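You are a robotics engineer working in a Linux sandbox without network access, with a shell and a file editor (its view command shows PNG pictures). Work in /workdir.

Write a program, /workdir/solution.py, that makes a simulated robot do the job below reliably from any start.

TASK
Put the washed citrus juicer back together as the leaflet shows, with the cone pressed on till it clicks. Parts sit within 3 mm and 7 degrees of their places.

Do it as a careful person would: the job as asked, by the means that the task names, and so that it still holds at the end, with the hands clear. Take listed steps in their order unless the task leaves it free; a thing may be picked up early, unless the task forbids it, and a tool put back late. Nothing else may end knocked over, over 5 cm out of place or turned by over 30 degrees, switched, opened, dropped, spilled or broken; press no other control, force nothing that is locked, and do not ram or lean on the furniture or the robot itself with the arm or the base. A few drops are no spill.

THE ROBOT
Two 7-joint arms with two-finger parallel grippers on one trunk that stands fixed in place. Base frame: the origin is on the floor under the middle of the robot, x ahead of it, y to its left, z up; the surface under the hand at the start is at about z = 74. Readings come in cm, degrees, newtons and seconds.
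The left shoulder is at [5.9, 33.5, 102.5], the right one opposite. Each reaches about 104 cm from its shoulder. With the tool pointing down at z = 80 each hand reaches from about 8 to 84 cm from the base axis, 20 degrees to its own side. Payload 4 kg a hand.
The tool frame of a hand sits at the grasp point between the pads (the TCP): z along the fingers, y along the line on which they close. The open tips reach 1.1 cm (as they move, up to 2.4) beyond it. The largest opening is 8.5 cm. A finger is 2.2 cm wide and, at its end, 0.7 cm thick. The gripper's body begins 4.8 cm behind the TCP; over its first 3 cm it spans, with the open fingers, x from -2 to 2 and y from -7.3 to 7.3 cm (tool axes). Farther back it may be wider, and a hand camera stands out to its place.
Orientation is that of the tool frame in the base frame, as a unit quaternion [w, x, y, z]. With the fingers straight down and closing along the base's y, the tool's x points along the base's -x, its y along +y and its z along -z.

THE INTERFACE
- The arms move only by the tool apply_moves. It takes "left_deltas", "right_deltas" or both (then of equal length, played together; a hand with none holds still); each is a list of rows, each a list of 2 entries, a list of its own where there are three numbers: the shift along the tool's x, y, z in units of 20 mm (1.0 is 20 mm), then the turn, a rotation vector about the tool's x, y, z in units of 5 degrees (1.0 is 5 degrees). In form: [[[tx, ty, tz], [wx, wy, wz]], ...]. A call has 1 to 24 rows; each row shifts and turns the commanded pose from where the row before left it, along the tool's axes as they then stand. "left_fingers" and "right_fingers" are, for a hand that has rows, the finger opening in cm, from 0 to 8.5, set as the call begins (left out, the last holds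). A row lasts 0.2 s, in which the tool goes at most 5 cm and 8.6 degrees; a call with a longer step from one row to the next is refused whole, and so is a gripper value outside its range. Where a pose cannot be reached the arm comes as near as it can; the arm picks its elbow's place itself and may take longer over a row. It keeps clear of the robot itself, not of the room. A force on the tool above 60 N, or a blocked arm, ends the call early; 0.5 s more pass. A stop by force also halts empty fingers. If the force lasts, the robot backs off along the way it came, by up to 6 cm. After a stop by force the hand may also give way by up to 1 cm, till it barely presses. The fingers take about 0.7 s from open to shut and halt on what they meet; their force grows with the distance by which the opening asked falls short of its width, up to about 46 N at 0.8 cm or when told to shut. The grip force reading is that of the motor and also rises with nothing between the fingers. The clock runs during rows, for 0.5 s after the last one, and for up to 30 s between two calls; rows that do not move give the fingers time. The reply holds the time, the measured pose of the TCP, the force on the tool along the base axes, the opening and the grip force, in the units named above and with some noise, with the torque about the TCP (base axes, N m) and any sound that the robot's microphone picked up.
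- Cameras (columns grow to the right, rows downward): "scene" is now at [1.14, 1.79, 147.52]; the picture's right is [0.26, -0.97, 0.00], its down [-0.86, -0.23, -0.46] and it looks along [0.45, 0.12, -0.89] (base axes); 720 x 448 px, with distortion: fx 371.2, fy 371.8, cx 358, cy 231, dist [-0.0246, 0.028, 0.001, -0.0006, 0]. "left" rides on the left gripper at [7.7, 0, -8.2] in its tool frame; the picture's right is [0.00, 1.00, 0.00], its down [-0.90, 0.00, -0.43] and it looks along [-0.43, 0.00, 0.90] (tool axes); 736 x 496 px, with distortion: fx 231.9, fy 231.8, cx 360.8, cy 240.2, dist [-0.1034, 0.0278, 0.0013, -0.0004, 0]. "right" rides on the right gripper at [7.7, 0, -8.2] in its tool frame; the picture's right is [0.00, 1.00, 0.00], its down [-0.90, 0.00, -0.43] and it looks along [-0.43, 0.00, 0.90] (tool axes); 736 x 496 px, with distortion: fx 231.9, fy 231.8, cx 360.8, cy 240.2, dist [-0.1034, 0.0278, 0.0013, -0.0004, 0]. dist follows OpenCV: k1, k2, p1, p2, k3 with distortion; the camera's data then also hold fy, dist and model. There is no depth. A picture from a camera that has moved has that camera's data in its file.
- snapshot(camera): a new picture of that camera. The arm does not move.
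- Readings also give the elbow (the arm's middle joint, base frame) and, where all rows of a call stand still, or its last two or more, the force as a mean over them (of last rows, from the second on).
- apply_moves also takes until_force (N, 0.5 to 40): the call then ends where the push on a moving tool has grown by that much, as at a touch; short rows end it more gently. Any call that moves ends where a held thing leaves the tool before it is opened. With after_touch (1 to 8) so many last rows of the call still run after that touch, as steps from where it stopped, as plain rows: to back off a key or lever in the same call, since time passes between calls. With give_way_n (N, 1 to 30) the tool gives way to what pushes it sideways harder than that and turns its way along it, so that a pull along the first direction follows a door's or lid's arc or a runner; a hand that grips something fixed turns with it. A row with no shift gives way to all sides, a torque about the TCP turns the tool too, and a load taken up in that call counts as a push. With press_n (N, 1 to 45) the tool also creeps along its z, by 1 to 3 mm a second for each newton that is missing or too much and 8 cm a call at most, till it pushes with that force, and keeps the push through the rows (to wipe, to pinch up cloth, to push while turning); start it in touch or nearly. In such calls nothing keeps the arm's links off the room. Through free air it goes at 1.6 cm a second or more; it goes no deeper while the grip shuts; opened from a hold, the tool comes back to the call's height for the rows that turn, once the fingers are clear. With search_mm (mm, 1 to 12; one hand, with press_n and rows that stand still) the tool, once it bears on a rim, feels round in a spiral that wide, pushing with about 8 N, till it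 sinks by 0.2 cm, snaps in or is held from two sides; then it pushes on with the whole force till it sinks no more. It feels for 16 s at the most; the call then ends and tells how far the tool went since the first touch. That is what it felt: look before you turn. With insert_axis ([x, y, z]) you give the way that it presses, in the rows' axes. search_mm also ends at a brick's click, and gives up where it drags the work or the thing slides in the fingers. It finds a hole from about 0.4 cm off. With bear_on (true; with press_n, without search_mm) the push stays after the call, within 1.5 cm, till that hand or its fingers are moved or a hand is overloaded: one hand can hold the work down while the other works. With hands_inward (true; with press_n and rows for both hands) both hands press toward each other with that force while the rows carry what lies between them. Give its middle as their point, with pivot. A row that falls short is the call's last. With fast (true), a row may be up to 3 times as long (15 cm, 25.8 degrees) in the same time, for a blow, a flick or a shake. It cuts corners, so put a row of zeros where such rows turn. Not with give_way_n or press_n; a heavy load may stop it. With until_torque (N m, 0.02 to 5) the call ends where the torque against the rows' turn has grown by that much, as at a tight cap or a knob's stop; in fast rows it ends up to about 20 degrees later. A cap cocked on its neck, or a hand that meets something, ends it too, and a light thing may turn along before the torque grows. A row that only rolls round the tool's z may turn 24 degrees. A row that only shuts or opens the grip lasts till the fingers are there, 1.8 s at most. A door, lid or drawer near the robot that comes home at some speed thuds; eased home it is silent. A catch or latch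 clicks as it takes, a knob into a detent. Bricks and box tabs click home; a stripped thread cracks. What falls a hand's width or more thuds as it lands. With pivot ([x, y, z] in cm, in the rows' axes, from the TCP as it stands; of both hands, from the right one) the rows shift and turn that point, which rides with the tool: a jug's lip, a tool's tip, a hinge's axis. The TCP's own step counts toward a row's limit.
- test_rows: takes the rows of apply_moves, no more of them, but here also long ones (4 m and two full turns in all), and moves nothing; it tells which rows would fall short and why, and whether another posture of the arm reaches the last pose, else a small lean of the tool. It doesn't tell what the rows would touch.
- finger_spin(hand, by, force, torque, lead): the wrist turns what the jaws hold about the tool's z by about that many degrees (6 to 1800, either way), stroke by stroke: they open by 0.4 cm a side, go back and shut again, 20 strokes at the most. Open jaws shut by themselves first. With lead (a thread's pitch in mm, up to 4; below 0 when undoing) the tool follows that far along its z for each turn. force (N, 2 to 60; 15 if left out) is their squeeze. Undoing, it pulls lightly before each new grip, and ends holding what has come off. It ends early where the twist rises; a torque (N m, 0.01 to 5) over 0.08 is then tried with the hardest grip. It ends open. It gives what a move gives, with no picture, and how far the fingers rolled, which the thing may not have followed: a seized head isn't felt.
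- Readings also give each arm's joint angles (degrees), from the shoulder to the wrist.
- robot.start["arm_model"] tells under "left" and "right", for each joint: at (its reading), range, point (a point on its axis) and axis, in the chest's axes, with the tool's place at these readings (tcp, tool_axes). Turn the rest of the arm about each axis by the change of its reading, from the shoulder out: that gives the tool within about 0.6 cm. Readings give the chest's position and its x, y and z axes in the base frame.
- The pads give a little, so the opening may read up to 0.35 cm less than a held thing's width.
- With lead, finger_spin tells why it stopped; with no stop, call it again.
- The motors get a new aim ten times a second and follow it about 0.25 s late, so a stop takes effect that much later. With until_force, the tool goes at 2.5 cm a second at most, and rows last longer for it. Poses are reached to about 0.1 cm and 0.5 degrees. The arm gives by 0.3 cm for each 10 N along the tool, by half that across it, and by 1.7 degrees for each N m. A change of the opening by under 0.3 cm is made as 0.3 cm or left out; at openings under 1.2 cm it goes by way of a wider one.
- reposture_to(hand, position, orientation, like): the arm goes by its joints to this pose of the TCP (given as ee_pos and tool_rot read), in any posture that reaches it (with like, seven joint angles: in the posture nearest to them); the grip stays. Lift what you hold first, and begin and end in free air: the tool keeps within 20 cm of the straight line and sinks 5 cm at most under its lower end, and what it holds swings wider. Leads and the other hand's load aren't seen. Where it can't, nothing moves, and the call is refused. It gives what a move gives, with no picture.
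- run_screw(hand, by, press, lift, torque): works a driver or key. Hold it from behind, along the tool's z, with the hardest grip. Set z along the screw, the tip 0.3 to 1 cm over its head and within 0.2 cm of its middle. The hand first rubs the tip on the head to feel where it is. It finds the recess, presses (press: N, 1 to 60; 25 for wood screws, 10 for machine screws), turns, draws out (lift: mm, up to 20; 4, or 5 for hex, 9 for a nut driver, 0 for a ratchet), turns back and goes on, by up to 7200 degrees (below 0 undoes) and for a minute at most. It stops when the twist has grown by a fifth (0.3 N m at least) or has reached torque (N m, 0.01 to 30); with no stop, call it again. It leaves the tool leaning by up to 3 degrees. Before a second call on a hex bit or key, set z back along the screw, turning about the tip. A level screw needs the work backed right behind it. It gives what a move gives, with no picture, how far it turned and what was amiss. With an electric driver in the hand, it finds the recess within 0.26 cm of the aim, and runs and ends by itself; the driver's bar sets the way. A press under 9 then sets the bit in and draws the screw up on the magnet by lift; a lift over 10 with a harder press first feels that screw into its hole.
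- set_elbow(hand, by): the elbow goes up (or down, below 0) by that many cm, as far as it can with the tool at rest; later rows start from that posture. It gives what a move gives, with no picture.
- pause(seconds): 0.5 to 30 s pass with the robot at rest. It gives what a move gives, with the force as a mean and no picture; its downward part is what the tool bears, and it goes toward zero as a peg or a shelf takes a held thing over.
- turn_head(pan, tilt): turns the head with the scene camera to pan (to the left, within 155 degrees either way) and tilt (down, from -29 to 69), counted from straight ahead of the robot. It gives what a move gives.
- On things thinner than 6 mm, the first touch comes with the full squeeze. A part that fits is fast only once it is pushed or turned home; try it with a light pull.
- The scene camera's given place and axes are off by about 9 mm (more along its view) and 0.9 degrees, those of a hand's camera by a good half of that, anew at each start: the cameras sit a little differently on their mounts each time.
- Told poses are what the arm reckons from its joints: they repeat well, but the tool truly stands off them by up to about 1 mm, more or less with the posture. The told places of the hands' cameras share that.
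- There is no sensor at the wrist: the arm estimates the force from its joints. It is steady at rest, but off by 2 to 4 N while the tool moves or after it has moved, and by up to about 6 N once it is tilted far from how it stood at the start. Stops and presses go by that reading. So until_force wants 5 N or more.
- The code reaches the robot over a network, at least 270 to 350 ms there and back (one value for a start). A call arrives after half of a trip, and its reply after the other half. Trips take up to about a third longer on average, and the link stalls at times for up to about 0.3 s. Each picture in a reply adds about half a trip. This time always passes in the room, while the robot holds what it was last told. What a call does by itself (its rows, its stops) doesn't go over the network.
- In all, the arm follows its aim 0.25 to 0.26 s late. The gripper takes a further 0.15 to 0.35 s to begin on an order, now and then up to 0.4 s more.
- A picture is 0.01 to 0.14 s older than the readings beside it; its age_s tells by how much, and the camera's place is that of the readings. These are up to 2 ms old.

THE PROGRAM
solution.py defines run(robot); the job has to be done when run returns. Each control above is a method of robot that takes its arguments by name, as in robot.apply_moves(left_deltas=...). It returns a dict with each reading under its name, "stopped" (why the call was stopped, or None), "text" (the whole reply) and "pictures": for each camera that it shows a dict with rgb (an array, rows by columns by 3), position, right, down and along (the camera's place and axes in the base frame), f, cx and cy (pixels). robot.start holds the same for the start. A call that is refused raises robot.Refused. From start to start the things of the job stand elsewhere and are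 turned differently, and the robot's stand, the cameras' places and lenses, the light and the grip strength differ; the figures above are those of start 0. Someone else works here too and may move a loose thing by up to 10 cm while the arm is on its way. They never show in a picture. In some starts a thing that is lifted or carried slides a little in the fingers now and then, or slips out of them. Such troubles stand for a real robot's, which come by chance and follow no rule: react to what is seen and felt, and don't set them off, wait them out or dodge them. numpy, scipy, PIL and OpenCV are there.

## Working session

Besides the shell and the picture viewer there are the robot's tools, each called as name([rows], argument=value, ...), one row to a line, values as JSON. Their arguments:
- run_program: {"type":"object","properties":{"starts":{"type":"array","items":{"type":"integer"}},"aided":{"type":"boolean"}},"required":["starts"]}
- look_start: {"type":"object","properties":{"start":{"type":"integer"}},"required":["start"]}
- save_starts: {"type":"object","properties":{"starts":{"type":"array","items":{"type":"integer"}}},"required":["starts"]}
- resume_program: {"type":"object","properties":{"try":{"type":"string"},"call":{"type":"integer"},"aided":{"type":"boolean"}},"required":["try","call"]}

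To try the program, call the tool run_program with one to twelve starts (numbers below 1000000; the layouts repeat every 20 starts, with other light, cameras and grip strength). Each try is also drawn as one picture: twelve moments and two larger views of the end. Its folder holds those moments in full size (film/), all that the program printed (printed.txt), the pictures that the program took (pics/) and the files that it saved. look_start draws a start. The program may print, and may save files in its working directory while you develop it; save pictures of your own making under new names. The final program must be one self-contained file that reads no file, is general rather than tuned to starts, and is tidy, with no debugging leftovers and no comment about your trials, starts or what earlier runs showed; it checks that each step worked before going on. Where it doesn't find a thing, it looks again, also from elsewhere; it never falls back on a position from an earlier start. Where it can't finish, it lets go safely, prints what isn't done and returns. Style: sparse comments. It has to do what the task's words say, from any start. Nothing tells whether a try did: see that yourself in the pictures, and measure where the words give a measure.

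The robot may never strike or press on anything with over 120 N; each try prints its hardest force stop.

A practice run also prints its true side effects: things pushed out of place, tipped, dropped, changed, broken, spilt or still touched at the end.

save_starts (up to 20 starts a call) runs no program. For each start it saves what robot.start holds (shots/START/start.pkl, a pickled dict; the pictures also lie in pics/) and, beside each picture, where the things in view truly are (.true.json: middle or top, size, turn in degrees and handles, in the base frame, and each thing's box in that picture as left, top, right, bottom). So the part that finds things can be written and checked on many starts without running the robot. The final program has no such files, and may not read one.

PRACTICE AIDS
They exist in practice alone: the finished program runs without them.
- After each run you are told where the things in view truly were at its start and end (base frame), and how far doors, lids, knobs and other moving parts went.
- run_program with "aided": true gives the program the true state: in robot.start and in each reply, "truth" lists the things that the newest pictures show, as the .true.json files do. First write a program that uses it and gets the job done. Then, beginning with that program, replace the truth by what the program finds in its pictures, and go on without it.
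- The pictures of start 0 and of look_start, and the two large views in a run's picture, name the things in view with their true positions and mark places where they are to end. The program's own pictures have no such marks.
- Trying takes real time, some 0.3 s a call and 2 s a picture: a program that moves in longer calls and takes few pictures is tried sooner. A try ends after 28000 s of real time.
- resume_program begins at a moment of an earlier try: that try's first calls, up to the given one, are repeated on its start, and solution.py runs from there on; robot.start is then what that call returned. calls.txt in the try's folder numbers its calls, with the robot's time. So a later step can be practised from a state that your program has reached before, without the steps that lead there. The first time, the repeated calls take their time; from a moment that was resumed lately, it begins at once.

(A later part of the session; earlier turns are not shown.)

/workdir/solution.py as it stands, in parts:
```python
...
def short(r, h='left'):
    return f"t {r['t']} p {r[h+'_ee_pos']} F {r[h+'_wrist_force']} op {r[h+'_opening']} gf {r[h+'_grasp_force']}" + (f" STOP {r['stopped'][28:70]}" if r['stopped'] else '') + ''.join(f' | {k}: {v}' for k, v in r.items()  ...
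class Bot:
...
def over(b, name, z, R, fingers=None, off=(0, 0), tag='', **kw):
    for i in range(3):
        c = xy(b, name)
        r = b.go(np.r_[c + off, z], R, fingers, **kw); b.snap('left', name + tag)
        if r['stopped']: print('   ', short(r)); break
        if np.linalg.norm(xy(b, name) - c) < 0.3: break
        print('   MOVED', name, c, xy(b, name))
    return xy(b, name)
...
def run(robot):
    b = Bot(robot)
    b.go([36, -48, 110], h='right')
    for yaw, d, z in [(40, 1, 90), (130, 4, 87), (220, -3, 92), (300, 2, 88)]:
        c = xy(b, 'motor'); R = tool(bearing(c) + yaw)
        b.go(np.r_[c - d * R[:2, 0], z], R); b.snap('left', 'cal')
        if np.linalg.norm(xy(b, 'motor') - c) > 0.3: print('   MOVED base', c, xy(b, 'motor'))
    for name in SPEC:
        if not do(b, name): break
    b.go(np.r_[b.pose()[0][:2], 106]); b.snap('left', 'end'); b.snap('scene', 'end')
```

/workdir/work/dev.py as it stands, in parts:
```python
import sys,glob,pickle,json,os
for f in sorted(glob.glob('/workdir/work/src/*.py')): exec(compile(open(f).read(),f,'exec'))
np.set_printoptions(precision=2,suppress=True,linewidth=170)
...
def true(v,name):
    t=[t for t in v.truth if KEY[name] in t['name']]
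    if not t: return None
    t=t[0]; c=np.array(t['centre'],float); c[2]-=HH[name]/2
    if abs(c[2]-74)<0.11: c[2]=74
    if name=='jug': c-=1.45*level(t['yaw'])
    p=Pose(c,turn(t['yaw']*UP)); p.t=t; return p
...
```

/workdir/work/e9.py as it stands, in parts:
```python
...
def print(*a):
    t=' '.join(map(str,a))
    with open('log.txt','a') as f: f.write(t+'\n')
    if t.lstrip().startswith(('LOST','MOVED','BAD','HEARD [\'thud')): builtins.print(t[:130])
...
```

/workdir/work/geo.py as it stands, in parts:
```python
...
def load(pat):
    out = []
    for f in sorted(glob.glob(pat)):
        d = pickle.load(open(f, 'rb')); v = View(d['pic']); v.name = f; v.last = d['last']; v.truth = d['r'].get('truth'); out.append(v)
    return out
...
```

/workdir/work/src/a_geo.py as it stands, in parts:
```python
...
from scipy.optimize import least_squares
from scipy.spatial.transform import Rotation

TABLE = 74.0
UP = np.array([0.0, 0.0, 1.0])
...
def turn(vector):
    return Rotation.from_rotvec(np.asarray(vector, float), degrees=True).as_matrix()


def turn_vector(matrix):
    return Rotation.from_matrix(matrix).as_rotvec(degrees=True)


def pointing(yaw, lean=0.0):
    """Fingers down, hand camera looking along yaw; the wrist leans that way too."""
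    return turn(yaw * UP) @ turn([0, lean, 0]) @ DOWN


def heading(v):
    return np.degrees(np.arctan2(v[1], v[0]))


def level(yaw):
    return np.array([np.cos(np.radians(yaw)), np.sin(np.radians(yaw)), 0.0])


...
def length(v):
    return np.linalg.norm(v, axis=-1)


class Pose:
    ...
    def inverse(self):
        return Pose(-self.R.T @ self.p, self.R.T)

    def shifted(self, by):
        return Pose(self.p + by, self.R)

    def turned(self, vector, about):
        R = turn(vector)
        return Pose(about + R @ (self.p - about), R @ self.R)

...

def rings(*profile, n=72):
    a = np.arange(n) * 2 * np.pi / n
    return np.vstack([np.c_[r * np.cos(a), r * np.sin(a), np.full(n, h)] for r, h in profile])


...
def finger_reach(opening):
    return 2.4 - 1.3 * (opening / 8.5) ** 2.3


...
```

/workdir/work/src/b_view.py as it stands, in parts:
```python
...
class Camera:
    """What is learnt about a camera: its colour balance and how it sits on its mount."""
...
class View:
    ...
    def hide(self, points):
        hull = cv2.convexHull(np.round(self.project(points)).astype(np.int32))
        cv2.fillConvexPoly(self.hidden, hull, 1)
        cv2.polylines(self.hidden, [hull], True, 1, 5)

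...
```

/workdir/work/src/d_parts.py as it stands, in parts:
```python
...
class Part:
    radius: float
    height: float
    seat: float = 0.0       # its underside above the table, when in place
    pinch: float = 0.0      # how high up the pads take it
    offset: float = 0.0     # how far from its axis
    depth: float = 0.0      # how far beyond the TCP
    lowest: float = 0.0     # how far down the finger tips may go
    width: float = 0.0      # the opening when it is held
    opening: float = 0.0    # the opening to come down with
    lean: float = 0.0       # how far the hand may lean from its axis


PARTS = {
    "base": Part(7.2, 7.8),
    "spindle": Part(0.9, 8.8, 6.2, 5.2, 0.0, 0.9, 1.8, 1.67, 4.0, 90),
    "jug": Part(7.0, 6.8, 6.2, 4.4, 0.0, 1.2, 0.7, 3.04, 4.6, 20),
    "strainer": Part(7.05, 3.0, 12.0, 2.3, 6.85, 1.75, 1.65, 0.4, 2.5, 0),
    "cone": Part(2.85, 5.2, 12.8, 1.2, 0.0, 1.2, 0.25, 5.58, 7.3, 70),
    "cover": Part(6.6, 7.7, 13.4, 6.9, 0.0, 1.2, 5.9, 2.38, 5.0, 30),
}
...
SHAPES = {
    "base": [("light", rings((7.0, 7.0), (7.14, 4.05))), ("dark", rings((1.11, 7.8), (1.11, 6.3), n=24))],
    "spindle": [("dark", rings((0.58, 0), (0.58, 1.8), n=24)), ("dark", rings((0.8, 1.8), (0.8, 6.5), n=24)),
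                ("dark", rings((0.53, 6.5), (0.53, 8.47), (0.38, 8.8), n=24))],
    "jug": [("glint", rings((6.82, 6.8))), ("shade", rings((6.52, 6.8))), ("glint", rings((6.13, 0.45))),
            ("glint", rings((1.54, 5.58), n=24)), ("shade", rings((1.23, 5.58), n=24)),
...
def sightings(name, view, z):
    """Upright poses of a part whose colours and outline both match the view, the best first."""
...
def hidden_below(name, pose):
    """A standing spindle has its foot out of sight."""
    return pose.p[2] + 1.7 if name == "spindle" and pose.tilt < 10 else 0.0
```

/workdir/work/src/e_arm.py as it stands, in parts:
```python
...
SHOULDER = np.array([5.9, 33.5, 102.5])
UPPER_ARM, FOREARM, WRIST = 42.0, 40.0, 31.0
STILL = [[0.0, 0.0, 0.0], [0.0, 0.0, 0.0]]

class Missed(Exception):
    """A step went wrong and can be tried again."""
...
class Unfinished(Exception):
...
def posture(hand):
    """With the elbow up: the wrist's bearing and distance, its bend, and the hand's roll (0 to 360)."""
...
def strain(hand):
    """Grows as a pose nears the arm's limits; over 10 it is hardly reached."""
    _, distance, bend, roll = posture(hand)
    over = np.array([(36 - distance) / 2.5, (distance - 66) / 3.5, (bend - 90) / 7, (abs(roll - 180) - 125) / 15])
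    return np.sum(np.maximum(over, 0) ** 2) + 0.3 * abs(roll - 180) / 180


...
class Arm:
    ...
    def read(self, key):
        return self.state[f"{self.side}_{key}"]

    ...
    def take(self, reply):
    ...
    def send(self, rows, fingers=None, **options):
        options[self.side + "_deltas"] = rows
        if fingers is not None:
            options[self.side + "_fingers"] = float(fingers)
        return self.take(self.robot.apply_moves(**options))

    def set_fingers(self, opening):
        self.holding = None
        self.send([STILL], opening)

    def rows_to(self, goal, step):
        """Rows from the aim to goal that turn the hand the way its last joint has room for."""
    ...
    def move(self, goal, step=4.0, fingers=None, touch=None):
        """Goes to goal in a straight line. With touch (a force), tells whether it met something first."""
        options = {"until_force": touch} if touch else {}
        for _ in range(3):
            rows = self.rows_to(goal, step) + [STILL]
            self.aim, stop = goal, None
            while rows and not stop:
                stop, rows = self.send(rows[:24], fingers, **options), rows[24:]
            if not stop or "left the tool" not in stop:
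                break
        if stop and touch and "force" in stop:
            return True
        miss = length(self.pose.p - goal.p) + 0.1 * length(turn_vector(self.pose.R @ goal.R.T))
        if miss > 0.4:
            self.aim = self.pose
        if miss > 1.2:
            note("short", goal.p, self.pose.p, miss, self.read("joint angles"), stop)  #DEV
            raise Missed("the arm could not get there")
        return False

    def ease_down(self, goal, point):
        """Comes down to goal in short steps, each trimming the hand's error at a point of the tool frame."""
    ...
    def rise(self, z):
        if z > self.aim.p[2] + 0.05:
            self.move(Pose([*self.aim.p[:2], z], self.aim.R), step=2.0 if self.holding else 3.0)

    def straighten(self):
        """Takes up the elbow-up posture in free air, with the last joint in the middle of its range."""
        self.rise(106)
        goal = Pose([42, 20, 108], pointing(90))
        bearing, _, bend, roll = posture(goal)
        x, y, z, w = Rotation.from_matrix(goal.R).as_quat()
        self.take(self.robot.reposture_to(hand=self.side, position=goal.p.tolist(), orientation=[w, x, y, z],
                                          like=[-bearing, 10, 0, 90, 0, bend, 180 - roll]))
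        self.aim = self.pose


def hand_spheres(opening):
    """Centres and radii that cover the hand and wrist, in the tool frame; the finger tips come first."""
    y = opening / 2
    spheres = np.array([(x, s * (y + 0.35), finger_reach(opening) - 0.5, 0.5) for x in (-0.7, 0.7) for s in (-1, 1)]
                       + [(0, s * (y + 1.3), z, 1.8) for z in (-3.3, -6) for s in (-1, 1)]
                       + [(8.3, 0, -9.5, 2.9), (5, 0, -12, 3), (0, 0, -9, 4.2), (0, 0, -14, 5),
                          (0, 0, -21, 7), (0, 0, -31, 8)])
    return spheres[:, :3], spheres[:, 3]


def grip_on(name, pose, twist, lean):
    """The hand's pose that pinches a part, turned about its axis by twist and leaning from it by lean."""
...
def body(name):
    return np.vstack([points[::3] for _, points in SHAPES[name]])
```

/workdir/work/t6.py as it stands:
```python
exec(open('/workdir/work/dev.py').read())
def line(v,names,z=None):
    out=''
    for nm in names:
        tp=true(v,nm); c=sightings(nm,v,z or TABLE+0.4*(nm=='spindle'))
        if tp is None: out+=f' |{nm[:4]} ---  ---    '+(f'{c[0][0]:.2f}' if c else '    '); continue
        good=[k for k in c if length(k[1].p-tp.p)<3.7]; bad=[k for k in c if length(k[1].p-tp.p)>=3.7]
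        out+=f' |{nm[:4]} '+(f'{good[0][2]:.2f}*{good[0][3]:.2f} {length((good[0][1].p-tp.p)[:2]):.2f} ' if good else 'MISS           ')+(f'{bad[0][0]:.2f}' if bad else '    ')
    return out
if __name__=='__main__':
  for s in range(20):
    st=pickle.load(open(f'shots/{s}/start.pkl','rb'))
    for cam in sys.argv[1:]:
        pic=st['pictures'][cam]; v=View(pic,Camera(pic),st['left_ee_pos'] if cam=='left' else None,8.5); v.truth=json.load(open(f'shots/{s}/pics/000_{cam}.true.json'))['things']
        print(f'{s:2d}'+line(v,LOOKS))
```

View /workdir/start0/pics/000_scene.png

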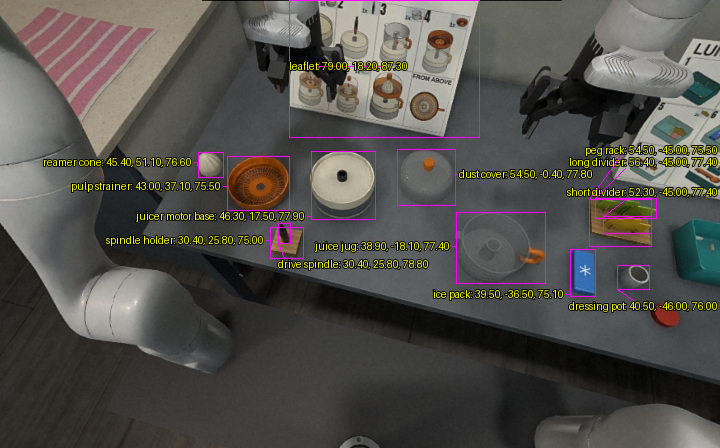

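```bash
cd /workdir; ls runs; ls runs/011_start5; cat runs/011_start5/log.txt | cut -c1-230; cat work/t7.py; cat work/t8.py
```

```text
002_start0
003_start2
004_start0
005_start0
006_start0
007_start0
008_start0
009_start0
010_start1
010_start2
010_start3
010_start4
011_start10
011_start5
011_start6
011_start7
011_start8
011_start9
calls.txt
film
film.png
log.txt
mount.npy
pics
printed.txt
snap_01_cal.pkl
snap_02_cal.pkl
snap_03_cal.pkl
snap_04_cal.pkl
snap_05_drivehigh.pkl
snap_06_drivelow.pkl
snap_07_driveat.pkl
snap_08_drivelift.pkl
snap_09_motor_drive.pkl
snap_10_motor_drive2.pkl
snap_11_drivein.pkl
snap_12_drivedone.pkl
snap_13_jughigh.pkl
snap_14_juglow.pkl
snap_15_juglow.pkl
snap_16_jugat.pkl
snap_17_juglift.pkl
snap_18_motor_jug.pkl
snap_19_motor_jug2.pkl
snap_20_jugin.pkl
snap_21_jugdone.pkl
snap_22_strainerhigh.pkl
snap_23_strainerlow.pkl
snap_24_strainerat.pkl
snap_25_strainerlift.pkl
snap_26_motor_strainer.pkl
snap_27_motor_strainer2.pkl
snap_28_strainerin.pkl
snap_29_strainerdone.pkl
snap_30_conehigh.pkl
snap_31_conelow.pkl
snap_32_coneat.pkl
snap_33_conelift.pkl
snap_34_motor_cone.pkl
snap_35_motor_cone2.pkl
snap_36_conein.pkl
snap_37_conedone.pkl
snap_38_pressed.pkl
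snap_39_coverhigh.pkl
snap_40_coverlow.pkl
snap_41_coverat.pkl
snap_42_coverlift.pkl
snap_43_motor_cover.pkl
snap_44_motor_cover2.pkl
snap_45_coverin.pkl
snap_46_coverdone.pkl
snap_47_end.pkl
snap_48_end.pkl
solution.py
  drive grip: inhand [ 0.01 -0.05  1.75] tilt 0 yaw -126.0 t 32.4 p [42.04, 23.9, 80.55] F [1.3, 0.0, 1.3] op 1.67 gf 47.0
  drive lift: inhand [0.01 0.01 1.81] tilt 0 yaw -126.0 t 34.5 p [42.01, 23.91, 91.11] F [0.4, -0.4, 0.1] op 1.67 gf 46.5
  drive carried: inhand [0.04 0.01 1.64] tilt 0 yaw -149.0 t 37.6 p [44.72, 8.43, 91.04] F [0.2, 1.4, 0.6] op 1.67 gf 46.4
  drive hover: inhand [0.06 0.03 1.75] tilt 0 yaw -149.0 t 39.7 p [44.64, 8.45, 88.85] F [0.8, 1.0, 2.1] op 1.67 gf 47.1
  drive in: inhand [ 0.02 -0.02  1.74] tilt 0 yaw -149.0 t 42.8 p [44.68, 8.43, 86.34] F [-0.3, -0.4, 2.2] op 1.67 gf 47.0 STOP : the force on the tool changed by as much
DONE drive rel [0.1 0. ] drive [44.7, 8.4, 84.6] yaw -149.0 tilt 0 z 80.2 baseyaw 151.0
   MOVED jug [ 35.05198717 -12.57588714] [38.45198717 -8.17588714]
  jug grip: inhand [0.04 0.02 2.19] tilt 0 yaw 3.0 t 62.8 p [38.5, -8.16, 79.59] F [0.9, 0.8, 1.6] op 3.09 gf 46.5
  jug lift: inhand [0.06 0.01 2.26] tilt 0 yaw 3.0 t 65.5 p [38.5, -8.13, 96.56] F [0.6, 1.4, -1.3] op 3.09 gf 46.4
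  jug carried: inhand [0.04 0.1  2.16] tilt 0 yaw -57.0 t 68.8 p [44.64, 8.41, 96.46] F [0.7, 0.2, -0.7] op 3.09 gf 46.4
  jug hover: inhand [0.09 0.08 2.14] tilt 0 yaw -57.0 t 70.7 p [44.69, 8.32, 96.34] F [0.8, -0.1, -1.5] op 3.09 gf 46.8
  jug in: inhand [-0.05  0.05  2.22] tilt 0 yaw -61.0 t 76.9 p [44.64, 8.32, 85.82] F [0.5, 2.2, 0.9] op 3.03 gf 47.2 STOP ): the force on the tool changed by as muc
DONE jug rel [ 0.1  -0.03] jug [45.4, 7.1, 83.6] yaw -61.0 tilt 0 z 80.2 baseyaw 151.0
  strainer grip: inhand [-0.08 -6.78  2.68] tilt 0 yaw -103.0 t 93.3 p [51.49, 34.97, 78.18] F [0.5, 0.7, 1.0] op 0.37 gf 42.8
  strainer lift: inhand [-0.03 -6.74  2.8 ] tilt 0 yaw -103.0 t 96.0 p [51.56, 34.98, 94.91] F [1.9, 0.9, 1.3] op 0.37 gf 42.0
  strainer carried: inhand [-0.03 -6.75  2.69] tilt 0 yaw -103.0 t 100.1 p [39.65, 12.98, 94.9] F [0.6, 1.1, 0.6] op 0.37 gf 42.7
  strainer hover: inhand [-0.04 -6.8   2.74] tilt 1 yaw -103.0 t 102.1 p [39.71, 13.01, 94.75] F [0.5, 0.7, 1.0] op 0.37 gf 42.8
  strainer in: inhand [-0.01 -6.78  2.66] tilt 0 yaw -103.0 t 106.0 p [39.64, 13.02, 90.16] F [0.0, 1.1, 2.7] op 0.37 gf 41.7 STOP ): the force on the tool changed by as muc
DONE strainer rel [0. 0.] strainer [44.6, 8.4, 87.5] yaw -103.0 tilt 0 z 86.0 baseyaw 151.0
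  cone grip: inhand [-0.09 -0.03 -0.11] tilt 0 yaw -81.0 t 122.8 p [29.6, 31.79, 76.49] F [1.1, 0.5, 0.6] op 5.61 gf 46.3
  cone lift: inhand [-0.06  0.07 -0.03] tilt 0 yaw -81.0 t 125.6 p [29.58, 31.71, 93.07] F [0.7, 0.7, 0.6] op 5.61 gf 45.8
  cone carried: inhand [-0.1   0.06 -0.16] tilt 0 yaw -86.0 t 130.0 p [44.64, 8.2, 92.94] F [-0.9, 1.6, -0.1] op 5.58 gf 44.5
  cone hover: inhand [-0.03 -0.   -0.16] tilt 0 yaw -86.0 t 131.8 p [44.57, 8.19, 92.44] F [-0.1, 1.4, 0.2] op 5.58 gf 45.0
  cone in: inhand [-0.15 -0.03 -0.12] tilt 0 yaw -86.0 t 135.1 p [44.55, 8.26, 89.28] F [0.3, 0.9, 2.9] op 5.58 gf 44.6 STOP : the force on the tool changed by as much
  top t 142.9 p [44.57, 8.28, 94.39] F [-0.2, -0.2, 2.0] op 0.0 gf 37.2 STOP : the force on the tool changed by as much
  press t 144.5 p [44.64, 8.25, 94.35] F [-0.4, -0.2, 11.3] op 0.0 gf 37.0
  press t 146.2 p [44.77, 8.19, 94.33] F [-0.7, 0.3, 18.5] op 0.0 gf 37.0
  press t 147.9 p [44.84, 8.04, 94.33] F [-0.4, 1.1, 25.5] op 0.0 gf 36.8
  press t 149.6 p [44.87, 8.03, 94.32] F [-0.3, 0.1, 30.3] op 0.0 gf 37.3
   HEARD snap
  press t 151.2 p [44.94, 7.96, 94.2] F [-1.1, 0.1, 36.9] op 0.0 gf 37.4 | heard: snap
DONE cone rel [0. 0.] cone [44.6, 8.4, 89.3] yaw -86.0 tilt 0 z 86.7 baseyaw 151.0
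  cover grip: inhand [-1.43  0.03  3.96] tilt 0 yaw -89.0 t 167.2 p [58.43, -12.37, 82.11] F [-0.7, 1.0, 4.5] op 2.35 gf 46.6
  cover lift: inhand [-1.36 -0.18  3.97] tilt 0 yaw -89.0 t 170.2 p [58.35, -12.39, 101.4] F [0.5, -0.7, -0.6] op 2.35 gf 45.9
  cover carried: inhand [-1.49 -0.04  3.98] tilt 0 yaw -81.0 t 174.3 p [44.52, 8.25, 101.45] F [0.4, 0.3, -0.2] op 2.35 gf 46.5
  cover hover: inhand [-1.4  -0.02  3.99] tilt 0 yaw -81.0 t 176.1 p [44.67, 8.31, 101.23] F [1.0, 0.5, -0.3] op 2.35 gf 46.7
  cover in: inhand [-1.49  0.    4.02] tilt 0 yaw -81.0 t 180.4 p [44.73, 8.29, 95.49] F [0.5, -1.0, 1.4] op 2.35 gf 47.0 STOP ): the force on the tool changed by as muc
DONE cover rel [ 0.1 -0.1] cover [44.7, 8.3, 91.2] yaw -81.0 tilt 0 z 87.4 baseyaw 151.0
exec(open('/workdir/work/t6.py').read().split("if __name__")[0])
for nm,tag in [('spindle','drive'),('jug','jug'),('strainer','strainer'),('cone','cone'),('cover','cover')]:
    for run in RUNS:
        print(run[-2:],''.join(line(v,[nm]) for st in ('high','low','at') for v in views(f'{run}/snap*_{tag}{st}.pkl')[-1:]))
for run in RUNS:
    print(run[-2:],''.join(line(v,[nm],z) for nm,z,t in [('base',74,'01_cal'),('base',74,'motor_drive'),('base',74,'motor_jug'),('base',74,'jugdone'),('strainer',86,'motor_cone'),('strainer',86,'motor_cover')] for v in views(f'{run}/snap*{t}.pkl')[-1:]))
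exec(open('/workdir/work/dev.py').read())
for v in views('runs/011_start8/snap_0[1-5]*')+views('runs/011_start8/snap_*at.pkl')[::2]+views('runs/011_start6/snap_07*'):
    print(np.round(posture(v.hand)),round(strain(v.hand),1),np.round(v.last['left_joint angles']))
ims=[]
for s in (3,4,8):
    st=pickle.load(open(f'shots/{s}/start.pkl','rb')); pic=st['pictures']['scene']; v=View(pic,Camera(pic)); im=cv2.resize((255*(pic['rgb']/255)**.6).astype(np.uint8)[...,::-1],None,fx=2,fy=2)
    for h in ('left','right'):
        H=Pose(st[h+'_ee_pos'],qm(st[h+'_tool_rot'])); c,r=hand_spheres(8.5)
        for q,rr in zip(H(c),r): cv2.circle(im,tuple(np.round(v.project(q)*2).astype(int)),int(2*rr*v.focal[0]/((q-v.told.p)@v.told.axis)),(0,255,0),1)
    ims.append(im[:380,150:1300])
tile(ims,1,'work/a.png')
```

```bash
cd /workdir; python -c "
import json,glob,numpy as np
for s in range(20):
    T=json.load(open(glob.glob(f'shots/{s}/pics/*scene.true.json')[0]))
    T=T if isinstance(T,list) else T.get('things',T)
    if s==0: print([t for t in T if 'leaflet' in t['name']])
    g=lambda k:[t for t in T if k in t['name']]
    L=g('leaflet')
    print(s,' '.join(f\"{k[:4]} {g(k)[0]['centre'][0]:.0f},{g(k)[0]['centre'][1]:.0f}\" for k in ('motor','drive','juice jug','strainer','cone','dust cover')),'|',[(l['centre'],l.get('size'),l['yaw']) for l in L])
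"; cat work/show.py
```

```text
[{'name': 'leaflet', 'centre': [79.0, 18.2, 87.3], 'size': [42.0, 19.3, 26.5], 'yaw': -90.0, 'tilt': 0, 'foot_top_z': [74.0, 100.5], 'box': [289, 0, 479, 137]}]
0 moto 46,18 driv 30,26 juic 39,-18 stra 43,37 cone 45,51 dust 54,-0 | [([79.0, 18.2, 87.3], [42.0, 19.3, 26.5], -90.0)]
1 moto 47,22 driv 28,37 juic 30,-15 stra 47,42 cone 31,49 dust 48,-1 | [([73.0, 12.5, 87.3], [42.0, 19.3, 26.5], -87.0)]
2 moto 51,20 driv 26,29 juic 33,-11 stra 58,40 cone 34,43 dust 53,-7 | [([72.6, 8.2, 87.3], [42.0, 19.3, 26.5], -90.0)]
3 moto 55,9 driv 38,23 juic 36,6 stra 57,34 cone 39,36 dust 52,-15 | []
4 moto 36,11 driv 29,29 juic 34,-9 stra 51,31 cone 28,46 dust 54,-13 | [([73.7, 13.9, 87.3], [42.0, 19.3, 26.5], -89.0)]
5 moto 45,8 driv 42,24 juic 36,-12 stra 56,30 cone 30,32 dust 58,-12 | [([77.5, 13.9, 87.3], [42.0, 19.3, 26.5], -90.0)]
6 moto 49,12 driv 28,18 juic 28,-18 stra 44,32 cone 27,33 dust 47,-13 | [([71.6, -2.7, 87.3], [42.0, 19.3, 26.5], -88.0)]
7 moto 47,15 driv 27,16 juic 32,-14 stra 43,39 cone 26,43 dust 55,-8 | [([74.6, 21.9, 87.3], [42.0, 19.3, 26.5], -89.0)]
8 moto 48,17 driv 36,28 juic 34,-8 stra 43,43 cone 29,14 dust 54,-16 | [([67.9, 21.1, 87.3], [42.0, 19.3, 26.5], -87.0)]
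9 moto 45,12 driv 35,25 juic 31,-7 stra 32,40 cone 28,15 dust 48,-6 | [([72.8, 9.1, 87.3], [42.0, 19.3, 26.5], -76.0)]
10 moto 52,20 driv 37,24 juic 37,-3 stra 54,39 cone 32,35 dust 58,-10 | [([79.0, 13.3, 87.3], [42.0, 19.3, 26.5], -98.0)]
11 moto 55,6 driv 36,25 juic 39,-16 stra 56,32 cone 42,38 dust 35,10 | [([80.1, -0.6, 87.3], [42.0, 19.3, 26.5], -85.0)]
12 moto 51,14 driv 42,39 juic 36,-8 stra 62,46 cone 46,49 dust 57,-10 | [([80.3, 13.8, 87.3], [42.0, 19.3, 26.5], -92.0)]
13 moto 36,10 driv 30,24 juic 29,-10 stra 50,32 cone 30,39 dust 56,-6 | [([69.9, 24.5, 87.3], [42.0, 19.3, 26.5], -89.0)]
14 moto 44,3 driv 30,22 juic 33,-17 stra 45,27 cone 32,9 dust 51,-21 | [([72.7, 7.7, 87.3], [42.0, 19.3, 26.5], -83.0)]
15 moto 50,17 driv 32,29 juic 35,-4 stra 47,48 cone 56,34 dust 55,-12 | [([77.4, 13.9, 87.3], [42.0, 19.3, 26.5], -85.0)]
16 moto 45,15 driv 30,30 juic 31,-6 stra 50,39 cone 27,43 dust 51,-4 | [([70.8, 13.1, 87.3], [42.0, 19.3, 26.5], -91.0)]
17 moto 47,19 driv 31,34 juic 33,-6 stra 47,40 cone 28,17 dust 51,-6 | [([73.7, 9.2, 87.3], [42.0, 19.3, 26.5], -96.0)]
18 moto 55,14 driv 35,31 juic 39,-6 stra 58,34 cone 38,52 dust 60,-17 | [([83.2, 20.0, 87.3], [42.0, 19.3, 26.5], -97.0)]
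19 moto 45,9 driv 31,20 juic 28,-4 stra 55,44 cone 42,30 dust 46,-10 | [([75.2, 10.3, 87.3], [42.0, 19.3, 26.5], -92.0)]
import sys; sys.path.insert(0,'work')
from geo import *
out,cols,sc=sys.argv[1],int(sys.argv[2]),float(sys.argv[3]); ims=[]
for pat in sys.argv[4:]:
    for v in load(pat):
        im=(255*(v.rgb/255)**0.8).astype(np.uint8)[...,::-1]
        im=cv2.resize(im,None,fx=sc,fy=sc,interpolation=cv2.INTER_AREA if sc<1 else cv2.INTER_CUBIC)
        cv2.putText(im,v.name.split('/')[-2][-8:]+' '+v.name.split('/')[-1][5:-4],(4,14),0,0.5,(0,255,255),1); ims.append(im)
tile(ims,cols,out)
```

```bash
cd /workdir; python - <<'E'
import pickle,json,glob
for s in range(20):
    st=pickle.load(open(f'shots/{s}/start.pkl','rb'))
    T=json.load(open(glob.glob(f'shots/{s}/pics/*scene.true.json')[0]))
    print(s,[st[k] for k in st if k.startswith('head')],st['chest position'],st['left_ee_pos'],st['right_ee_pos'],[t['foot_top_z'][0] for t in T if 'motor' in t['name']])
print(list(st))
E
cat > work/src/f_bench.py <<'E'


# ---------------------------------------------------------------- room on the table

class Bench:
    """Where the parts stand, and what room that leaves the hand."""

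    def __init__(self):
        self.poses = {}
        self.stacked = ["base"]
        self.holder = None
        self.patch = None
        self.failed = []

    def put(self, name, pose):
        if name in self.stacked and name in self.poses:
            shift = (pose.p - self.poses[name].p) * (1, 1, 0)
            self.poses.update({other: self.poses[other].shifted(shift) for other in self.stacked})
            return
        self.poses[name] = pose
        if name == "spindle" and pose.tilt < 10 and pose.p[2] < TABLE + 1:
            self.holder = pose.p

    def mark_patch(self):
        """Between the robot and the parts nothing tall stands; around that patch something may."""
        rims = [pose(rings((PARTS[name].radius, 0), n=12)) for name, pose in self.poses.items()]
        self.patch = ConvexHull(np.vstack(rims + [SHOULDER, SHOULDER * (1, 0, 1)])[:, :2]).equations

    def cylinders(self, without):
        """Upright cylinders (x, y, radius, top) that cover the things."""
        found = [[*self.holder[:2], 4.0, TABLE + 2]] if self.holder is not None else []
        for name, pose in self.poses.items():
            if name != without:
                top = pose(body(name))[:, 2].max()
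                found.append([*pose.p[:2], PARTS[name].radius, top])
                if name == "jug":
                    found.append([*pose([9, 0, 0])[:2], 1.7, top])
        return np.array(found)

    def top(self, without):
        return self.cylinders(without)[:, 3].max()

    def stack_top(self):
        return max(TABLE + PARTS[name].seat + PARTS[name].height for name in self.stacked)

    def effort(self, hand, opening, cylinders, tips=True):
        """How hard a pose is for the arm, and how near it takes the hand to things."""
        centres, radii = hand_spheres(opening)
        centres = hand(centres)
        wide = length(centres[:, None, :2] - cylinders[:, :2]) - cylinders[:, 2]
        high = centres[:, 2:] - cylinders[:, 3]
        gaps = np.where((wide > 0) & (high > 0), np.hypot(wide, high), np.maximum(wide, high)) - radii[:, None]
        gaps = np.r_[gaps[0 if tips else 4:].ravel(), (centres[:, 2] - radii - TABLE)[4:]]
        outside = (centres[:, :2] @ self.patch[:, :2].T + self.patch[:, 2]).max(axis=1) + radii
        outside -= 0.6 * np.maximum(centres[:, 2] - TABLE - 10, 0)
        outside[centres[:, 2] - radii > TABLE + 28] = 0
        return (strain(hand) + 4 * np.sum(np.maximum(1.2 - gaps, 0) ** 2)
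                + 0.04 * np.sum(np.maximum(outside, 0) ** 2))

    def seat(self, name, yaw=0):
        return Pose([*self.poses["base"].p[:2], TABLE + PARTS[name].seat], turn(yaw * UP))

    def handle_yaw(self):
        """The jug's handle points to the right, or as near to that as leaves the loose parts free."""
        def cost(yaw):
            handle = self.seat("jug", yaw)([9, 0, 0])
            gaps = [length((pose.p - handle)[:2]) - PARTS[name].radius - 1.5 for name, pose in self.poses.items()
                    if name != "jug" and name not in self.stacked]
            return abs(yaw + 90) / 30 + sum(max(1.5 - gap, 0) ** 2 * 4 for gap in gaps)
        return min(range(-200, -40, 5), key=cost)

    def plan_grip(self, name, now):
        part, cylinders = PARTS[name], self.cylinders(name)
        seat = self.seat(name, self.handle_yaw() if name == "jug" else 0)
        options = []
        for lean in range(-min(part.lean, 20), part.lean + 1, 10):
            placing = {twist: self.effort(grip_on(name, seat, twist, lean), part.width, cylinders, tips=False)
                       for twist in range(0, 360, 10)}
            for twist in placing:
                grip = grip_on(name, self.poses[name], twist, lean)
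                slant = np.degrees(np.arccos(np.clip(-grip.axis[2], -1, 1)))
                if slant < 65:
                    cost = (self.effort(grip, part.opening, cylinders) + 0.001 * (lean ** 2 + slant ** 2)
                            + (placing[twist] if name == "jug" else min(placing.values()))
                            + 100 * grip.R[2, 1] ** 2 + 0.002 * angle_between(grip, now)
                            + sum(2 * np.exp(-(angle_between(grip, old) / 30) ** 2) for old in self.failed))
                    options.append((cost, grip))
        if not options:
            raise Unfinished(f"the {name} lies so that the hand cannot take it")
        cost, grip = min(options, key=lambda option: option[0])
        note("   plan", name, cost, posture(grip), "lean", np.degrees(np.arccos(-grip.axis[2])))  #DEV
        return grip

    def plan_yaw(self, name, held, now):
        """The turn of the held part on the stack that is easiest on the hand."""
        if name == "jug":
            return self.handle_yaw()
        cylinders = self.cylinders(name)

        def cost(yaw):
            hand = self.seat(name, yaw) @ held.inverse()
            return self.effort(hand, PARTS[name].width, cylinders, tips=False) + 0.002 * angle_between(hand, now)
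        return min(range(0, 360, 10), key=cost)
E
cat > work/src/h_job.py <<'E'


# ---------------------------------------------------------------- the job

ORDER = ["spindle", "jug", "strainer", "cone", "cover"]
GUIDES = {"spindle": "base", "jug": "base", "strainer": "base", "cone": "spindle", "cover": "strainer"}
CLEARANCE = 1.8


class Job:
    def __init__(self, robot):
        self.robot = robot
        self.arm = Arm(robot, "left")
        self.bench = Bench()
        self.hand_camera, self.head_camera = (Camera(robot.start["pictures"][k]) for k in ("left", "scene"))
        self.name = None
        self.held = None
        self.clicked = False

    # ---- getting about

    def travel(self, over, fingers=None, z=0.0):
        """Goes to a pose above the given one, high enough to pass over everything."""
        arm = self.arm
        centres, radii = hand_spheres(arm.read("opening") if fingers is None else fingers)
        if arm.holding:
            load = self.held(body(self.name))
            centres, radii = np.vstack([centres, load]), np.r_[radii, np.zeros(len(load))]
        hang = [np.max(radii - centres @ hand.R[2]) for hand in (arm.aim, over)]
        floor = self.bench.top(self.name if arm.holding else None) + CLEARANCE
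        arm.rise(floor + max(hang))
        arm.move(Pose([*over.p[:2], max(floor + max(hang), z)], over.R), 2.5 if arm.holding else 4.0, fingers)

    def look(self):
        picture = self.robot.snapshot(camera="left")["pictures"]["left"]
        return View(picture, self.hand_camera, self.arm.pose.p, self.arm.read("opening"))

    def overview(self):
        return View(self.robot.snapshot(camera="scene")["pictures"]["scene"], self.head_camera)

    # ---- finding things

    def level_of(self, name):
        return TABLE + (PARTS[name].seat if name in self.bench.stacked else 0.4 * (name == "spindle"))

    def spot(self, name, view):
        """An upright part's pose, if the view shows it near where it was or plainly elsewhere."""
        known = self.bench.poses.get(name)
        for score, pose in sightings(name, view, self.level_of(name)):
            near = known is not None and length((pose.p - known.p)[:2]) < 4
            if score > (0.2 if near else 0.45):
                note("   spot", name, score, err(name, pose))  #DEV
                return pose
        return None

    def refresh(self, view):
        for name in ORDER:
            known = self.bench.poses.get(name)
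            if name not in self.bench.stacked + [self.name] and (not known or length(known.p - view.hand.p) < 36):
                if pose := self.spot(name, view):
                    self.bench.put(name, pose)

    def guesses(self, name):
        """Places where a part may stand: where it was last seen, then what other views suggest."""
        if name in self.bench.poses:
            yield self.bench.poses[name]
        note("SEARCH", name)  #DEV
        self.travel(REST, z=REST.p[2])
        for _, pose in sightings(name, self.overview(), self.level_of(name))[:2]:
            yield pose
        for x, y, yaw in [(42, 35, 180), (45, 12, 150), (42, -10, 120), (42, 12, 60)]:
            self.travel(Pose([x, y, 0], pointing(yaw)), z=TABLE + 28)
            for _, pose in sightings(name, self.look(), self.level_of(name))[:1]:
                yield pose

    def survey(self):
        other = Arm(self.robot, "right")
        other.rise(PARKED[2])
        other.move(Pose(PARKED, other.aim.R))
        self.arm.straighten()
        view = self.overview()
        for name in PARTS:
            for score, pose in sightings(name, view, self.level_of(name))[:1]:
                note("survey", name, score, err(name, pose))  #DEV
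                self.bench.put(name, pose)
        for guess in self.guesses("base"):
            self.bench.put("base", guess)
            if self.calibrate() or self.calibrate():
                self.bench.mark_patch()
                return
        raise Unfinished("the motor base was not found")

    def calibrate(self):
        """Looks at the base from four sides to learn how the hand camera sits on its mount."""
        views = []
        for roll, back, height in [(40, 1, 16), (130, 4, 13), (220, -3, 18), (300, 2, 14)]:
            known = self.bench.poses["base"]
            yaw = heading(known.p - SHOULDER) + roll
            self.travel(Pose(known.p + back * level(yaw), pointing(yaw)), z=TABLE + height)
            views.append(self.look())
            pose = self.spot("base", views[-1])
            if pose is None:
                return False
            self.bench.put("base", pose)
            if len(views) > 1 and length(pose.p - known.p) > 2.5:
                note("MOVED base")  #DEV
                return False
        pose, shares = fit(SHAPES["base"], pose, views, [1, 1, 0, 0, 0, 0], (16, 10, 6, 3, 1.5, 1.5), calibrate=True)
        note("calibrated", self.hand_camera.mount, shares, err("base", pose))  #DEV
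        np.save("mount.npy", self.hand_camera.mount)  #DEV
        if min(shares) < 0.5:
            self.hand_camera.mount[:] = 0
            return False
        self.hand_camera.slack = 0.15
        self.bench.put("base", pose)
        for view in views:
            self.refresh(view)
        return True

    # ---- taking a part

    def track(self, name, view, reach):
        pose = self.bench.poses[name]
        spread = [0.6, 0.6, 0.1, 0.7, 0.7, 4 * (name == "jug")]
        pose, (share,) = fit(SHAPES[name], pose, [view], spread, reach, floor=hidden_below(name, pose))
        note("   track", name, share, err(name, pose))  #DEV
        return pose if share > 0.35 else None

    def reach_for(self, name):
        """Brings the open hand down around a part. Gives None if it is not there, False if it has to be redone."""
        arm, bench = self.arm, self.bench
        self.travel(bench.plan_grip(name, arm.aim), PARTS[name].opening, TABLE + 21)
        view = self.look()
        pose = self.spot(name, view)
        if pose is None:
            return None
        bench.put(name, pose)
        self.refresh(view)
        grip = bench.plan_grip(name, arm.aim)
        self.travel(grip, z=arm.aim.p[2])
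        if arm.move(grip.shifted(6 * UP), step=2.0, touch=10):
            return False
        closer = self.track(name, self.look(), (12, 6, 3, 1.5))
        if closer is None or length(closer.p - pose.p) > 1.5:
            return False
        bench.put(name, closer)
        grip = grip.shifted(closer.p - pose.p)
        arm.move(grip.shifted(4.5 * UP), step=1.0)
        if arm.move(grip, step=1.0, touch=8) and arm.pose.p[2] > grip.p[2] + 0.3:
            note("TOUCHED", name, arm.pose.p - grip.p)  #DEV
            bench.failed.append(grip)
            return False
        last = self.track(name, self.look(), (6, 3, 1.5))
        return last is not None and length(last.p - closer.p) < 0.5

    def pick(self, name):
        arm, part = self.arm, PARTS[name]
        for guess in self.guesses(name):
            self.bench.put(name, guess)
            for _ in range(3):
                there = self.reach_for(name)
                if there is not False:
                    break
                note("AGAIN", name)  #DEV
            if there:
                break
        else:
            raise Unfinished(f"the {name} was not found")
        arm.set_fingers(0)
        note("   shut", name, arm.read("opening"))  #DEV
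        if abs(arm.read("opening") - part.width) > 0.25:
            self.bench.failed.append(arm.pose)
            arm.set_fingers(part.opening)
            raise Missed(f"the {name} did not lie right between the fingers")
        arm.holding = part.width
        self.held = arm.pose.inverse() @ self.bench.poses[name]
        self.held.p[1] = -part.offset

    def measure_held(self, view):
        """Finds how the part lies in the fingers, allowing for a slide if that fits clearly better."""
        pieces, pose = SHAPES[self.name], view.hand @ self.held
        pads = view.hand @ Pose([0, 0, PARTS[self.name].depth])
        firm, (share,) = fit(pieces, pose, [view], [0.12, 0.04, 0.12, 0.5, 0.7, 0.5], frame=pads)
        slid, (other,) = fit(pieces, pose, [view], [0.4, 0.05, 0.7, 1.0, 4.0, 1.0], (16, 10, 6, 3, 1.5), pads)
        note("   held", self.name, share, err(self.name, firm), other, err(self.name, slid), "prior", err(self.name, pose))  #DEV
        self.held = view.hand.inverse() @ (slid if other > share + 0.1 else firm)
        view.hide((view.hand @ self.held)(body(self.name)))

    # ---- putting it on the stack

    def find_stack(self, view):
        """Places the stack by the piece that guides the held part; if it was moved, only roughly."""
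        guide = GUIDES[self.name]
        known = self.bench.poses[guide]
        pieces = SHAPES[guide][-1:] if guide == "spindle" else SHAPES[guide][:1 + (self.name == "spindle")]
        pose, (share,) = fit(pieces, known, [view], [0.4, 0.4, 0.03, 0, 0, 0], (10, 6, 3, 1.5),
                             floor=TABLE + 13.5 if guide == "spindle" else 0)
        note("   stack", guide, share, err(guide, pose), "shift", pose.p - known.p)  #DEV
        if share > 0.45 and length(pose.p - known.p) < 1.0:
            self.bench.put(guide, pose)
            return True
        return False

    def line_up(self):
        """Carries the part over the stack and returns the hand's pose that seats it."""
        bench, name = self.bench, self.name
        mark = "strainer" if "strainer" in bench.stacked else "base"
        for guess in self.guesses(mark):
            bench.put(mark, guess)
            for _ in range(2):
                yaw = bench.plan_yaw(name, self.held, self.arm.aim)
                goal = bench.seat(name, yaw) @ self.held.inverse()
                self.travel(goal.shifted(PARTS[name].peek * level(heading(goal(self.held.p) - goal(LENS.p)))))
                view = self.look()
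                self.measure_held(view)
                if self.find_stack(view):
                    return bench.seat(name, yaw) @ self.held.inverse()
                pose = self.spot(mark, view)
                if pose is None:
                    break
                note("MOVED stack")  #DEV
                bench.put(mark, pose)
        raise Unfinished("the juicer was not found again")

    def excess(self):
        """How far above its seat the held part is."""
        return (self.arm.pose @ self.held).p[2] - TABLE - PARTS[self.name].seat

    def sink(self, goal):
        """Lowers the held part onto the stack till it bears on something."""
        arm = self.arm
        entry = self.bench.stack_top() + 0.3 - TABLE - PARTS[self.name].seat
        arm.ease_down(goal.shifted(entry * UP), self.held.p)
        touched = arm.move(goal.shifted(-0.9 * UP), step=0.4, touch=7)
        note("   sink", touched, self.excess(), (arm.pose.p - goal.p)[:2], arm.read("wrist_force"))  #DEV
        if not touched:
            raise Missed("the part met nothing to sit on")
        return abs(self.excess()) < 0.4

    def feel_for_seat(self):
        arm = self.arm
        arm.send([STILL] * 2, press_n=9, search_mm=4, insert_axis=(-arm.pose.R[2]).tolist())
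        arm.aim = arm.pose
        note("FEEL", self.excess(), arm.state["text"][:300])  #DEV
        return abs(self.excess()) < 0.4

    def key_spindle(self, goal):
        """Tries the hexagon turn by turn, then sets it in the middle of its play."""
        arm, axis = self.arm, self.bench.poses["base"].p
        cylinders = self.bench.cylinders("spindle")
        way = min((UP, -UP), key=lambda w: self.bench.effort(goal.turned(60 * w, axis), 2, cylinders, tips=False))
        for k in range(7):
            if self.sink(goal.turned(10 * k * way, axis)):
                seated = arm.aim.shifted(0.15 * UP)
                for angle in (14, 7):
                    arm.move(seated.turned(angle * way, axis), step=0.5)
                return True
            arm.rise(arm.aim.p[2] + 0.5)
        return False

    def place(self, name):
        arm = self.arm
        goal = self.line_up()
        arm.sounds = ""
        if name == "spindle":
            seated = self.key_spindle(goal)
        elif not (seated := self.sink(goal)):
            self.measure_held(self.look())
            seated = abs(self.excess()) < 0.4 or self.feel_for_seat()
        if not seated:
            raise Missed(f"the {name} did not go down to its seat")
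        pose = self.bench.seat(name, heading((arm.pose @ self.held).R[:, 0]))
        arm.set_fingers(PARTS[name].width + 1.4)
        self.bench.put(name, pose)

    def check(self, name):
        self.travel(self.arm.aim)
        view = self.look()
        seat = self.bench.poses[name]
        pose, (share,) = fit(SHAPES[name], seat, [view], [0.3, 0.3, 0.3, 3, 3, 4 * (name == "jug")], (10, 6, 3, 1.5),
                             floor=hidden_below(name, seat))
        note("check", name, share, pose.p - seat.p, pose.tilt, err(name, pose))  #DEV
        self.bench.stacked.append(name)

    def press_cone(self):
        """Pushes on the cone's tip with shut fingers, harder and harder till it clicks."""
        arm, bench = self.arm, self.bench
        tip = np.r_[bench.poses["cone"].p[:2], bench.stack_top() + finger_reach(0)]
        hand = Pose(tip, pointing(heading(tip - SHOULDER) + 180))
        self.travel(hand, 0)
        if not arm.move(hand.shifted(-0.9 * UP), step=0.4, touch=7) or abs(arm.pose.p[2] - tip[2]) > 0.6:
            raise Missed("the cone's tip was not where it should be")
        idle = arm.read("wrist_force")[2] - 2
        for _ in range(12):
            push = arm.read("wrist_force")[2] - idle
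            if "snap" in arm.sounds or push > 50:
                break
            drift = (arm.pose.p - tip) * (1, 1, 0)
            goal = arm.aim.shifted(-0.6 * drift - UP * np.clip((54 - push) / 25, 0.15, 0.35))
            rows, arm.aim = arm.rows_to(goal, 0.12), goal
            if arm.send(rows):
                break
            note("   press", arm.pose.p - tip, arm.read("wrist_force"), arm.sounds)  #DEV
        self.clicked = "snap" in arm.sounds
        arm.move(hand.shifted(2 * UP), step=1.0)

    def add(self, name):
        self.name, self.bench.failed = name, []
        reason = ""
        for _ in range(8):
            try:
                if name not in self.bench.stacked:
                    if not self.arm.holding:
                        self.pick(name)
                    self.place(name)
                    self.check(name)
                if name == "cone":
                    self.press_cone()
                return
            except Dropped:
                reason = f"the {name} slipped from the fingers"
                note("DROPPED", name, self.arm.pose.p, self.arm.sounds)  #DEV
                self.bench.put(name, Pose([*(self.arm.pose @ self.held).p[:2], self.level_of(name)]))
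                self.robot.pause(seconds=2)
            except Missed as miss:
                reason = str(miss)
                note("MISSED", name, reason)  #DEV
        raise Unfinished(reason)

    def withdraw(self):
        self.travel(REST, z=REST.p[2])


def run(robot):
    job = Job(robot)
    try:
        job.survey()
        for name in ORDER:
            job.add(name)
    except (Missed, Unfinished, robot.Refused) as reason:
        print(f"Stopped: {reason}.")
    job.withdraw()
    left = [name for name in ORDER if name not in job.bench.stacked]
    if left:
        print("Not in place:", ", ".join(left) + ".")
    if not job.clicked:
        print("The cone was not heard to click.")
E
python - <<'E'
import re
def sub(f,a,b):
    s=open(f).read(); assert a in s,(f,a); open(f,'w').write(s.replace(a,b))
S='/workdir/work/src/'
sub(S+'a_geo.py','from scipy.spatial.transform','from scipy.spatial import ConvexHull\nfrom scipy.spatial.transform')
sub(S+'a_geo.py','def rings(','def angle_between(a, b):\n    return np.degrees(np.arccos(np.clip((np.sum(a.R * b.R) - 1) / 2, -1, 1)))\n\n\ndef rings(')
sub(S+'d_parts.py',"    lean: float = 0.0       # how far the hand may lean from its axis\n","    lean: int = 0           # how far the hand may lean from its axis\n    peek: float = 0.0       # how far aside it is held for the camera to see the stack\n")
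sub(S+'d_parts.py','1.67, 4.0, 90)','1.67, 4.0, 90, 2.0)')
sub(S+'d_parts.py','3.04, 4.6, 20)','3.04, 4.6, 20, 7.0)')
sub(S+'d_parts.py','0.4, 2.5, 0)','0.4, 2.5, 0, 7.0)')
sub(S+'d_parts.py','5.58, 7.3, 70)','5.58, 7.3, 70, 4.0)')
sub(S+'d_parts.py','2.38, 5.0, 30)','2.38, 5.0, 30, 7.0)')
sub(S+'e_arm.py','STILL = [','REST = Pose([38, 26, 110], pointing(90))\nPARKED = [36, -48, 110]\nSTILL = [')
sub(S+'e_arm.py','''        goal = Pose([42, 20, 108], pointing(90))
        bearing, _, bend, roll = posture(goal)
        x, y, z, w = Rotation.from_matrix(goal.R).as_quat()
        self.take(self.robot.reposture_to(hand=self.side, position=goal.p.tolist()''','''        bearing, _, bend, roll = posture(REST)
        x, y, z, w = Rotation.from_matrix(REST.R).as_quat()
        self.take(self.robot.reposture_to(hand=self.side, position=REST.p.tolist()''')
sub(S+'e_arm.py','''(0, 0, -14, 5),
                          (0, 0, -21, 7), (0, 0, -31, 8)])''','''(0, 0, -14, 5),
                          (6.5, -3, -15.5, 2.4), (6.5, 3, -15.5, 2.4), (0, 0, -21, 6), (0, 0, -31, 7)])''')
sub(S+'e_arm.py','0.1 * length(turn_vector(self.pose.R @ goal.R.T))','0.1 * angle_between(self.pose, goal)')
E
cat > work/devwrap.py <<'E'


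import pickle, builtins, time, traceback
KEY = dict(base='motor', spindle='drive', jug='juice jug', strainer='strainer', cone='cone', cover='dust cover')
TR = {}; SPY = []
def fmt(a):
    if isinstance(a, (str, bool, type(None), np.bool_)): return str(a)
    a = np.asarray(a, float)
    return '%.2f' % a if a.ndim == 0 else '[' + ' '.join('%.2f' % v for v in a.ravel()) + ']'
def note(*a):
    t = ' '.join(fmt(x) for x in a)
    with open('log.txt', 'a') as f: f.write('%3d %5.1f %s\n' % (SPY[0].n, SPY[0].last['t'], t))
    if t[:3].isupper() and t[0] != ' ': builtins.print(t[:110])
def err(name, pose):
    t = TR.get(name)
    if not t: return ''
    c = pose([1.45 * (name == 'jug'), 0, PARTS[name].height / 2])
    return 'e' + fmt(c - t['centre']) + 't%.1f/%d' % (pose.tilt, t['tilt'])
class Spy:
    def __init__(s, r): s.r = r; s.start = s.last = r.start; s.Refused = r.Refused; s.n = 0; s.calls = 0
    def __getattr__(s, k):
        def call(**kw):
            r = getattr(s.r, k)(**kw); s.calls += 1
            if k == 'snapshot':
                s.n += 1; TR.clear()
                for t in r.get('truth') or []:
                    for n, w in KEY.items():
                        if w in t['name']: TR[n] = t
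                cam = kw['camera']; tag = [f.name for f in traceback.extract_stack()][-3]
                pickle.dump(dict(pic=r['pictures'][cam], r={a: b for a, b in r.items() if a != 'pictures'}, cam=cam, settled=True, call=s.calls,
                                 last={a: b for a, b in s.last.items() if a != 'pictures'}), open(f'snap_{s.n:02d}_{tag}.pkl', 'wb'))
            else:
                s.last = r
                if r.get('heard'): note('   heard', str(r['heard']))
            return r
        return call
_run = run
def run(robot):
    SPY[:] = [Spy(robot)]; t = time.process_time()
    _run(SPY[0])
    note('end cpu', time.process_time() - t, 'calls', SPY[0].calls)
E
cat > work/build.py <<'E'
import glob,sys
s=''.join(open(f).read() for f in sorted(glob.glob('/workdir/work/src/*.py')))
if sys.argv[1:]==['final']: s=''.join(l for l in s.splitlines(True) if not l.rstrip().endswith('#DEV'))
else: s+=open('/workdir/work/devwrap.py').read()+''.join(open(f).read() for f in sys.argv[1:])
compile(s,'s','exec'); open('/workdir/solution.py','w').write(s); print(len(s.splitlines()),'lines')
E
python work/build.py
```

```text
1047 linesTraceback (most recent call last):
  File "<stdin>", line 5, in <module>
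TypeError: string indices must be integers, not 'str'
```

run_program(starts=[0], aided=true)

```text
start 0: the program ran to its end; ended at 311 s after 163 calls; force stops 0; side effects: none; picture: runs/012_start0/film.png
truly, at the start (base frame, cm): juicer motor base middle [46.3, 17.5, 77.9], turned -95.0 degrees; drive spindle middle [30.4, 25.8, 78.8], turned -85.0 degrees; juice jug middle [38.9, -18.1, 77.4], turned -88.0 degrees; pulp strainer middle [43.0, 37.1, 75.5], turned 1.0 degrees; dust cover middle [54.5, -0.4, 77.8], turned 89.0 degrees; reamer cone middle [45.4, 51.1, 76.6], turned 75.0 degrees; spindle holder middle [30.4, 25.8, 75.0], turned -85.0 degrees; leaflet middle [79.0, 18.2, 87.3], turned -90.0 degrees; ice pack middle [39.5, -36.5, 75.1], turned -90.0 degrees; short divider middle [52.3, -45.0, 77.4], turned -90.0 degrees; dressing pot middle [40.5, -46.0, 76.0], turned -90.0 degrees; long divider middle [56.4, -45.0, 77.4], turned -90.0 degrees; peg rack middle [54.5, -45.0, 75.5], turned -90.0 degrees
truly, at the end (base frame, cm): juicer motor base middle [46.3, 17.6, 77.9], turned -96.0 degrees; drive spindle middle [46.3, 17.6, 84.6], turned -96.0 degrees; juice jug middle [46.3, 16.2, 83.6], turned -91.0 degrees; pulp strainer middle [46.3, 17.7, 87.5], turned 0.0 degrees; dust cover middle [46.3, 17.7, 91.2], turned 83.0 degrees; reamer cone middle [46.3, 17.6, 89.3], turned 55.0 degrees; dressing pot middle [40.5, -46.0, 76.0], turned -90.0 degrees; spindle holder middle [30.4, 25.8, 75.0], turned -85.0 degrees; short divider middle [52.3, -45.0, 77.4], turned -90.0 degrees; ice pack middle [39.5, -36.5, 75.1], turned -90.0 degrees; long divider middle [56.4, -45.0, 77.4], turned -90.0 degrees; peg rack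 middle [54.5, -45.0, 75.5], turned -90.0 degrees; lunch box middle [49.5, -65.5, 77.0], turned -90.0 degrees
DROPPED jug [39.14 -16.55 87.84] 
MOVED stack
MOVED stack
SEARCH strainer
MOVED stack
DROPPED cover [54.58 -0.28 91.21] snap
SEARCH cover
```

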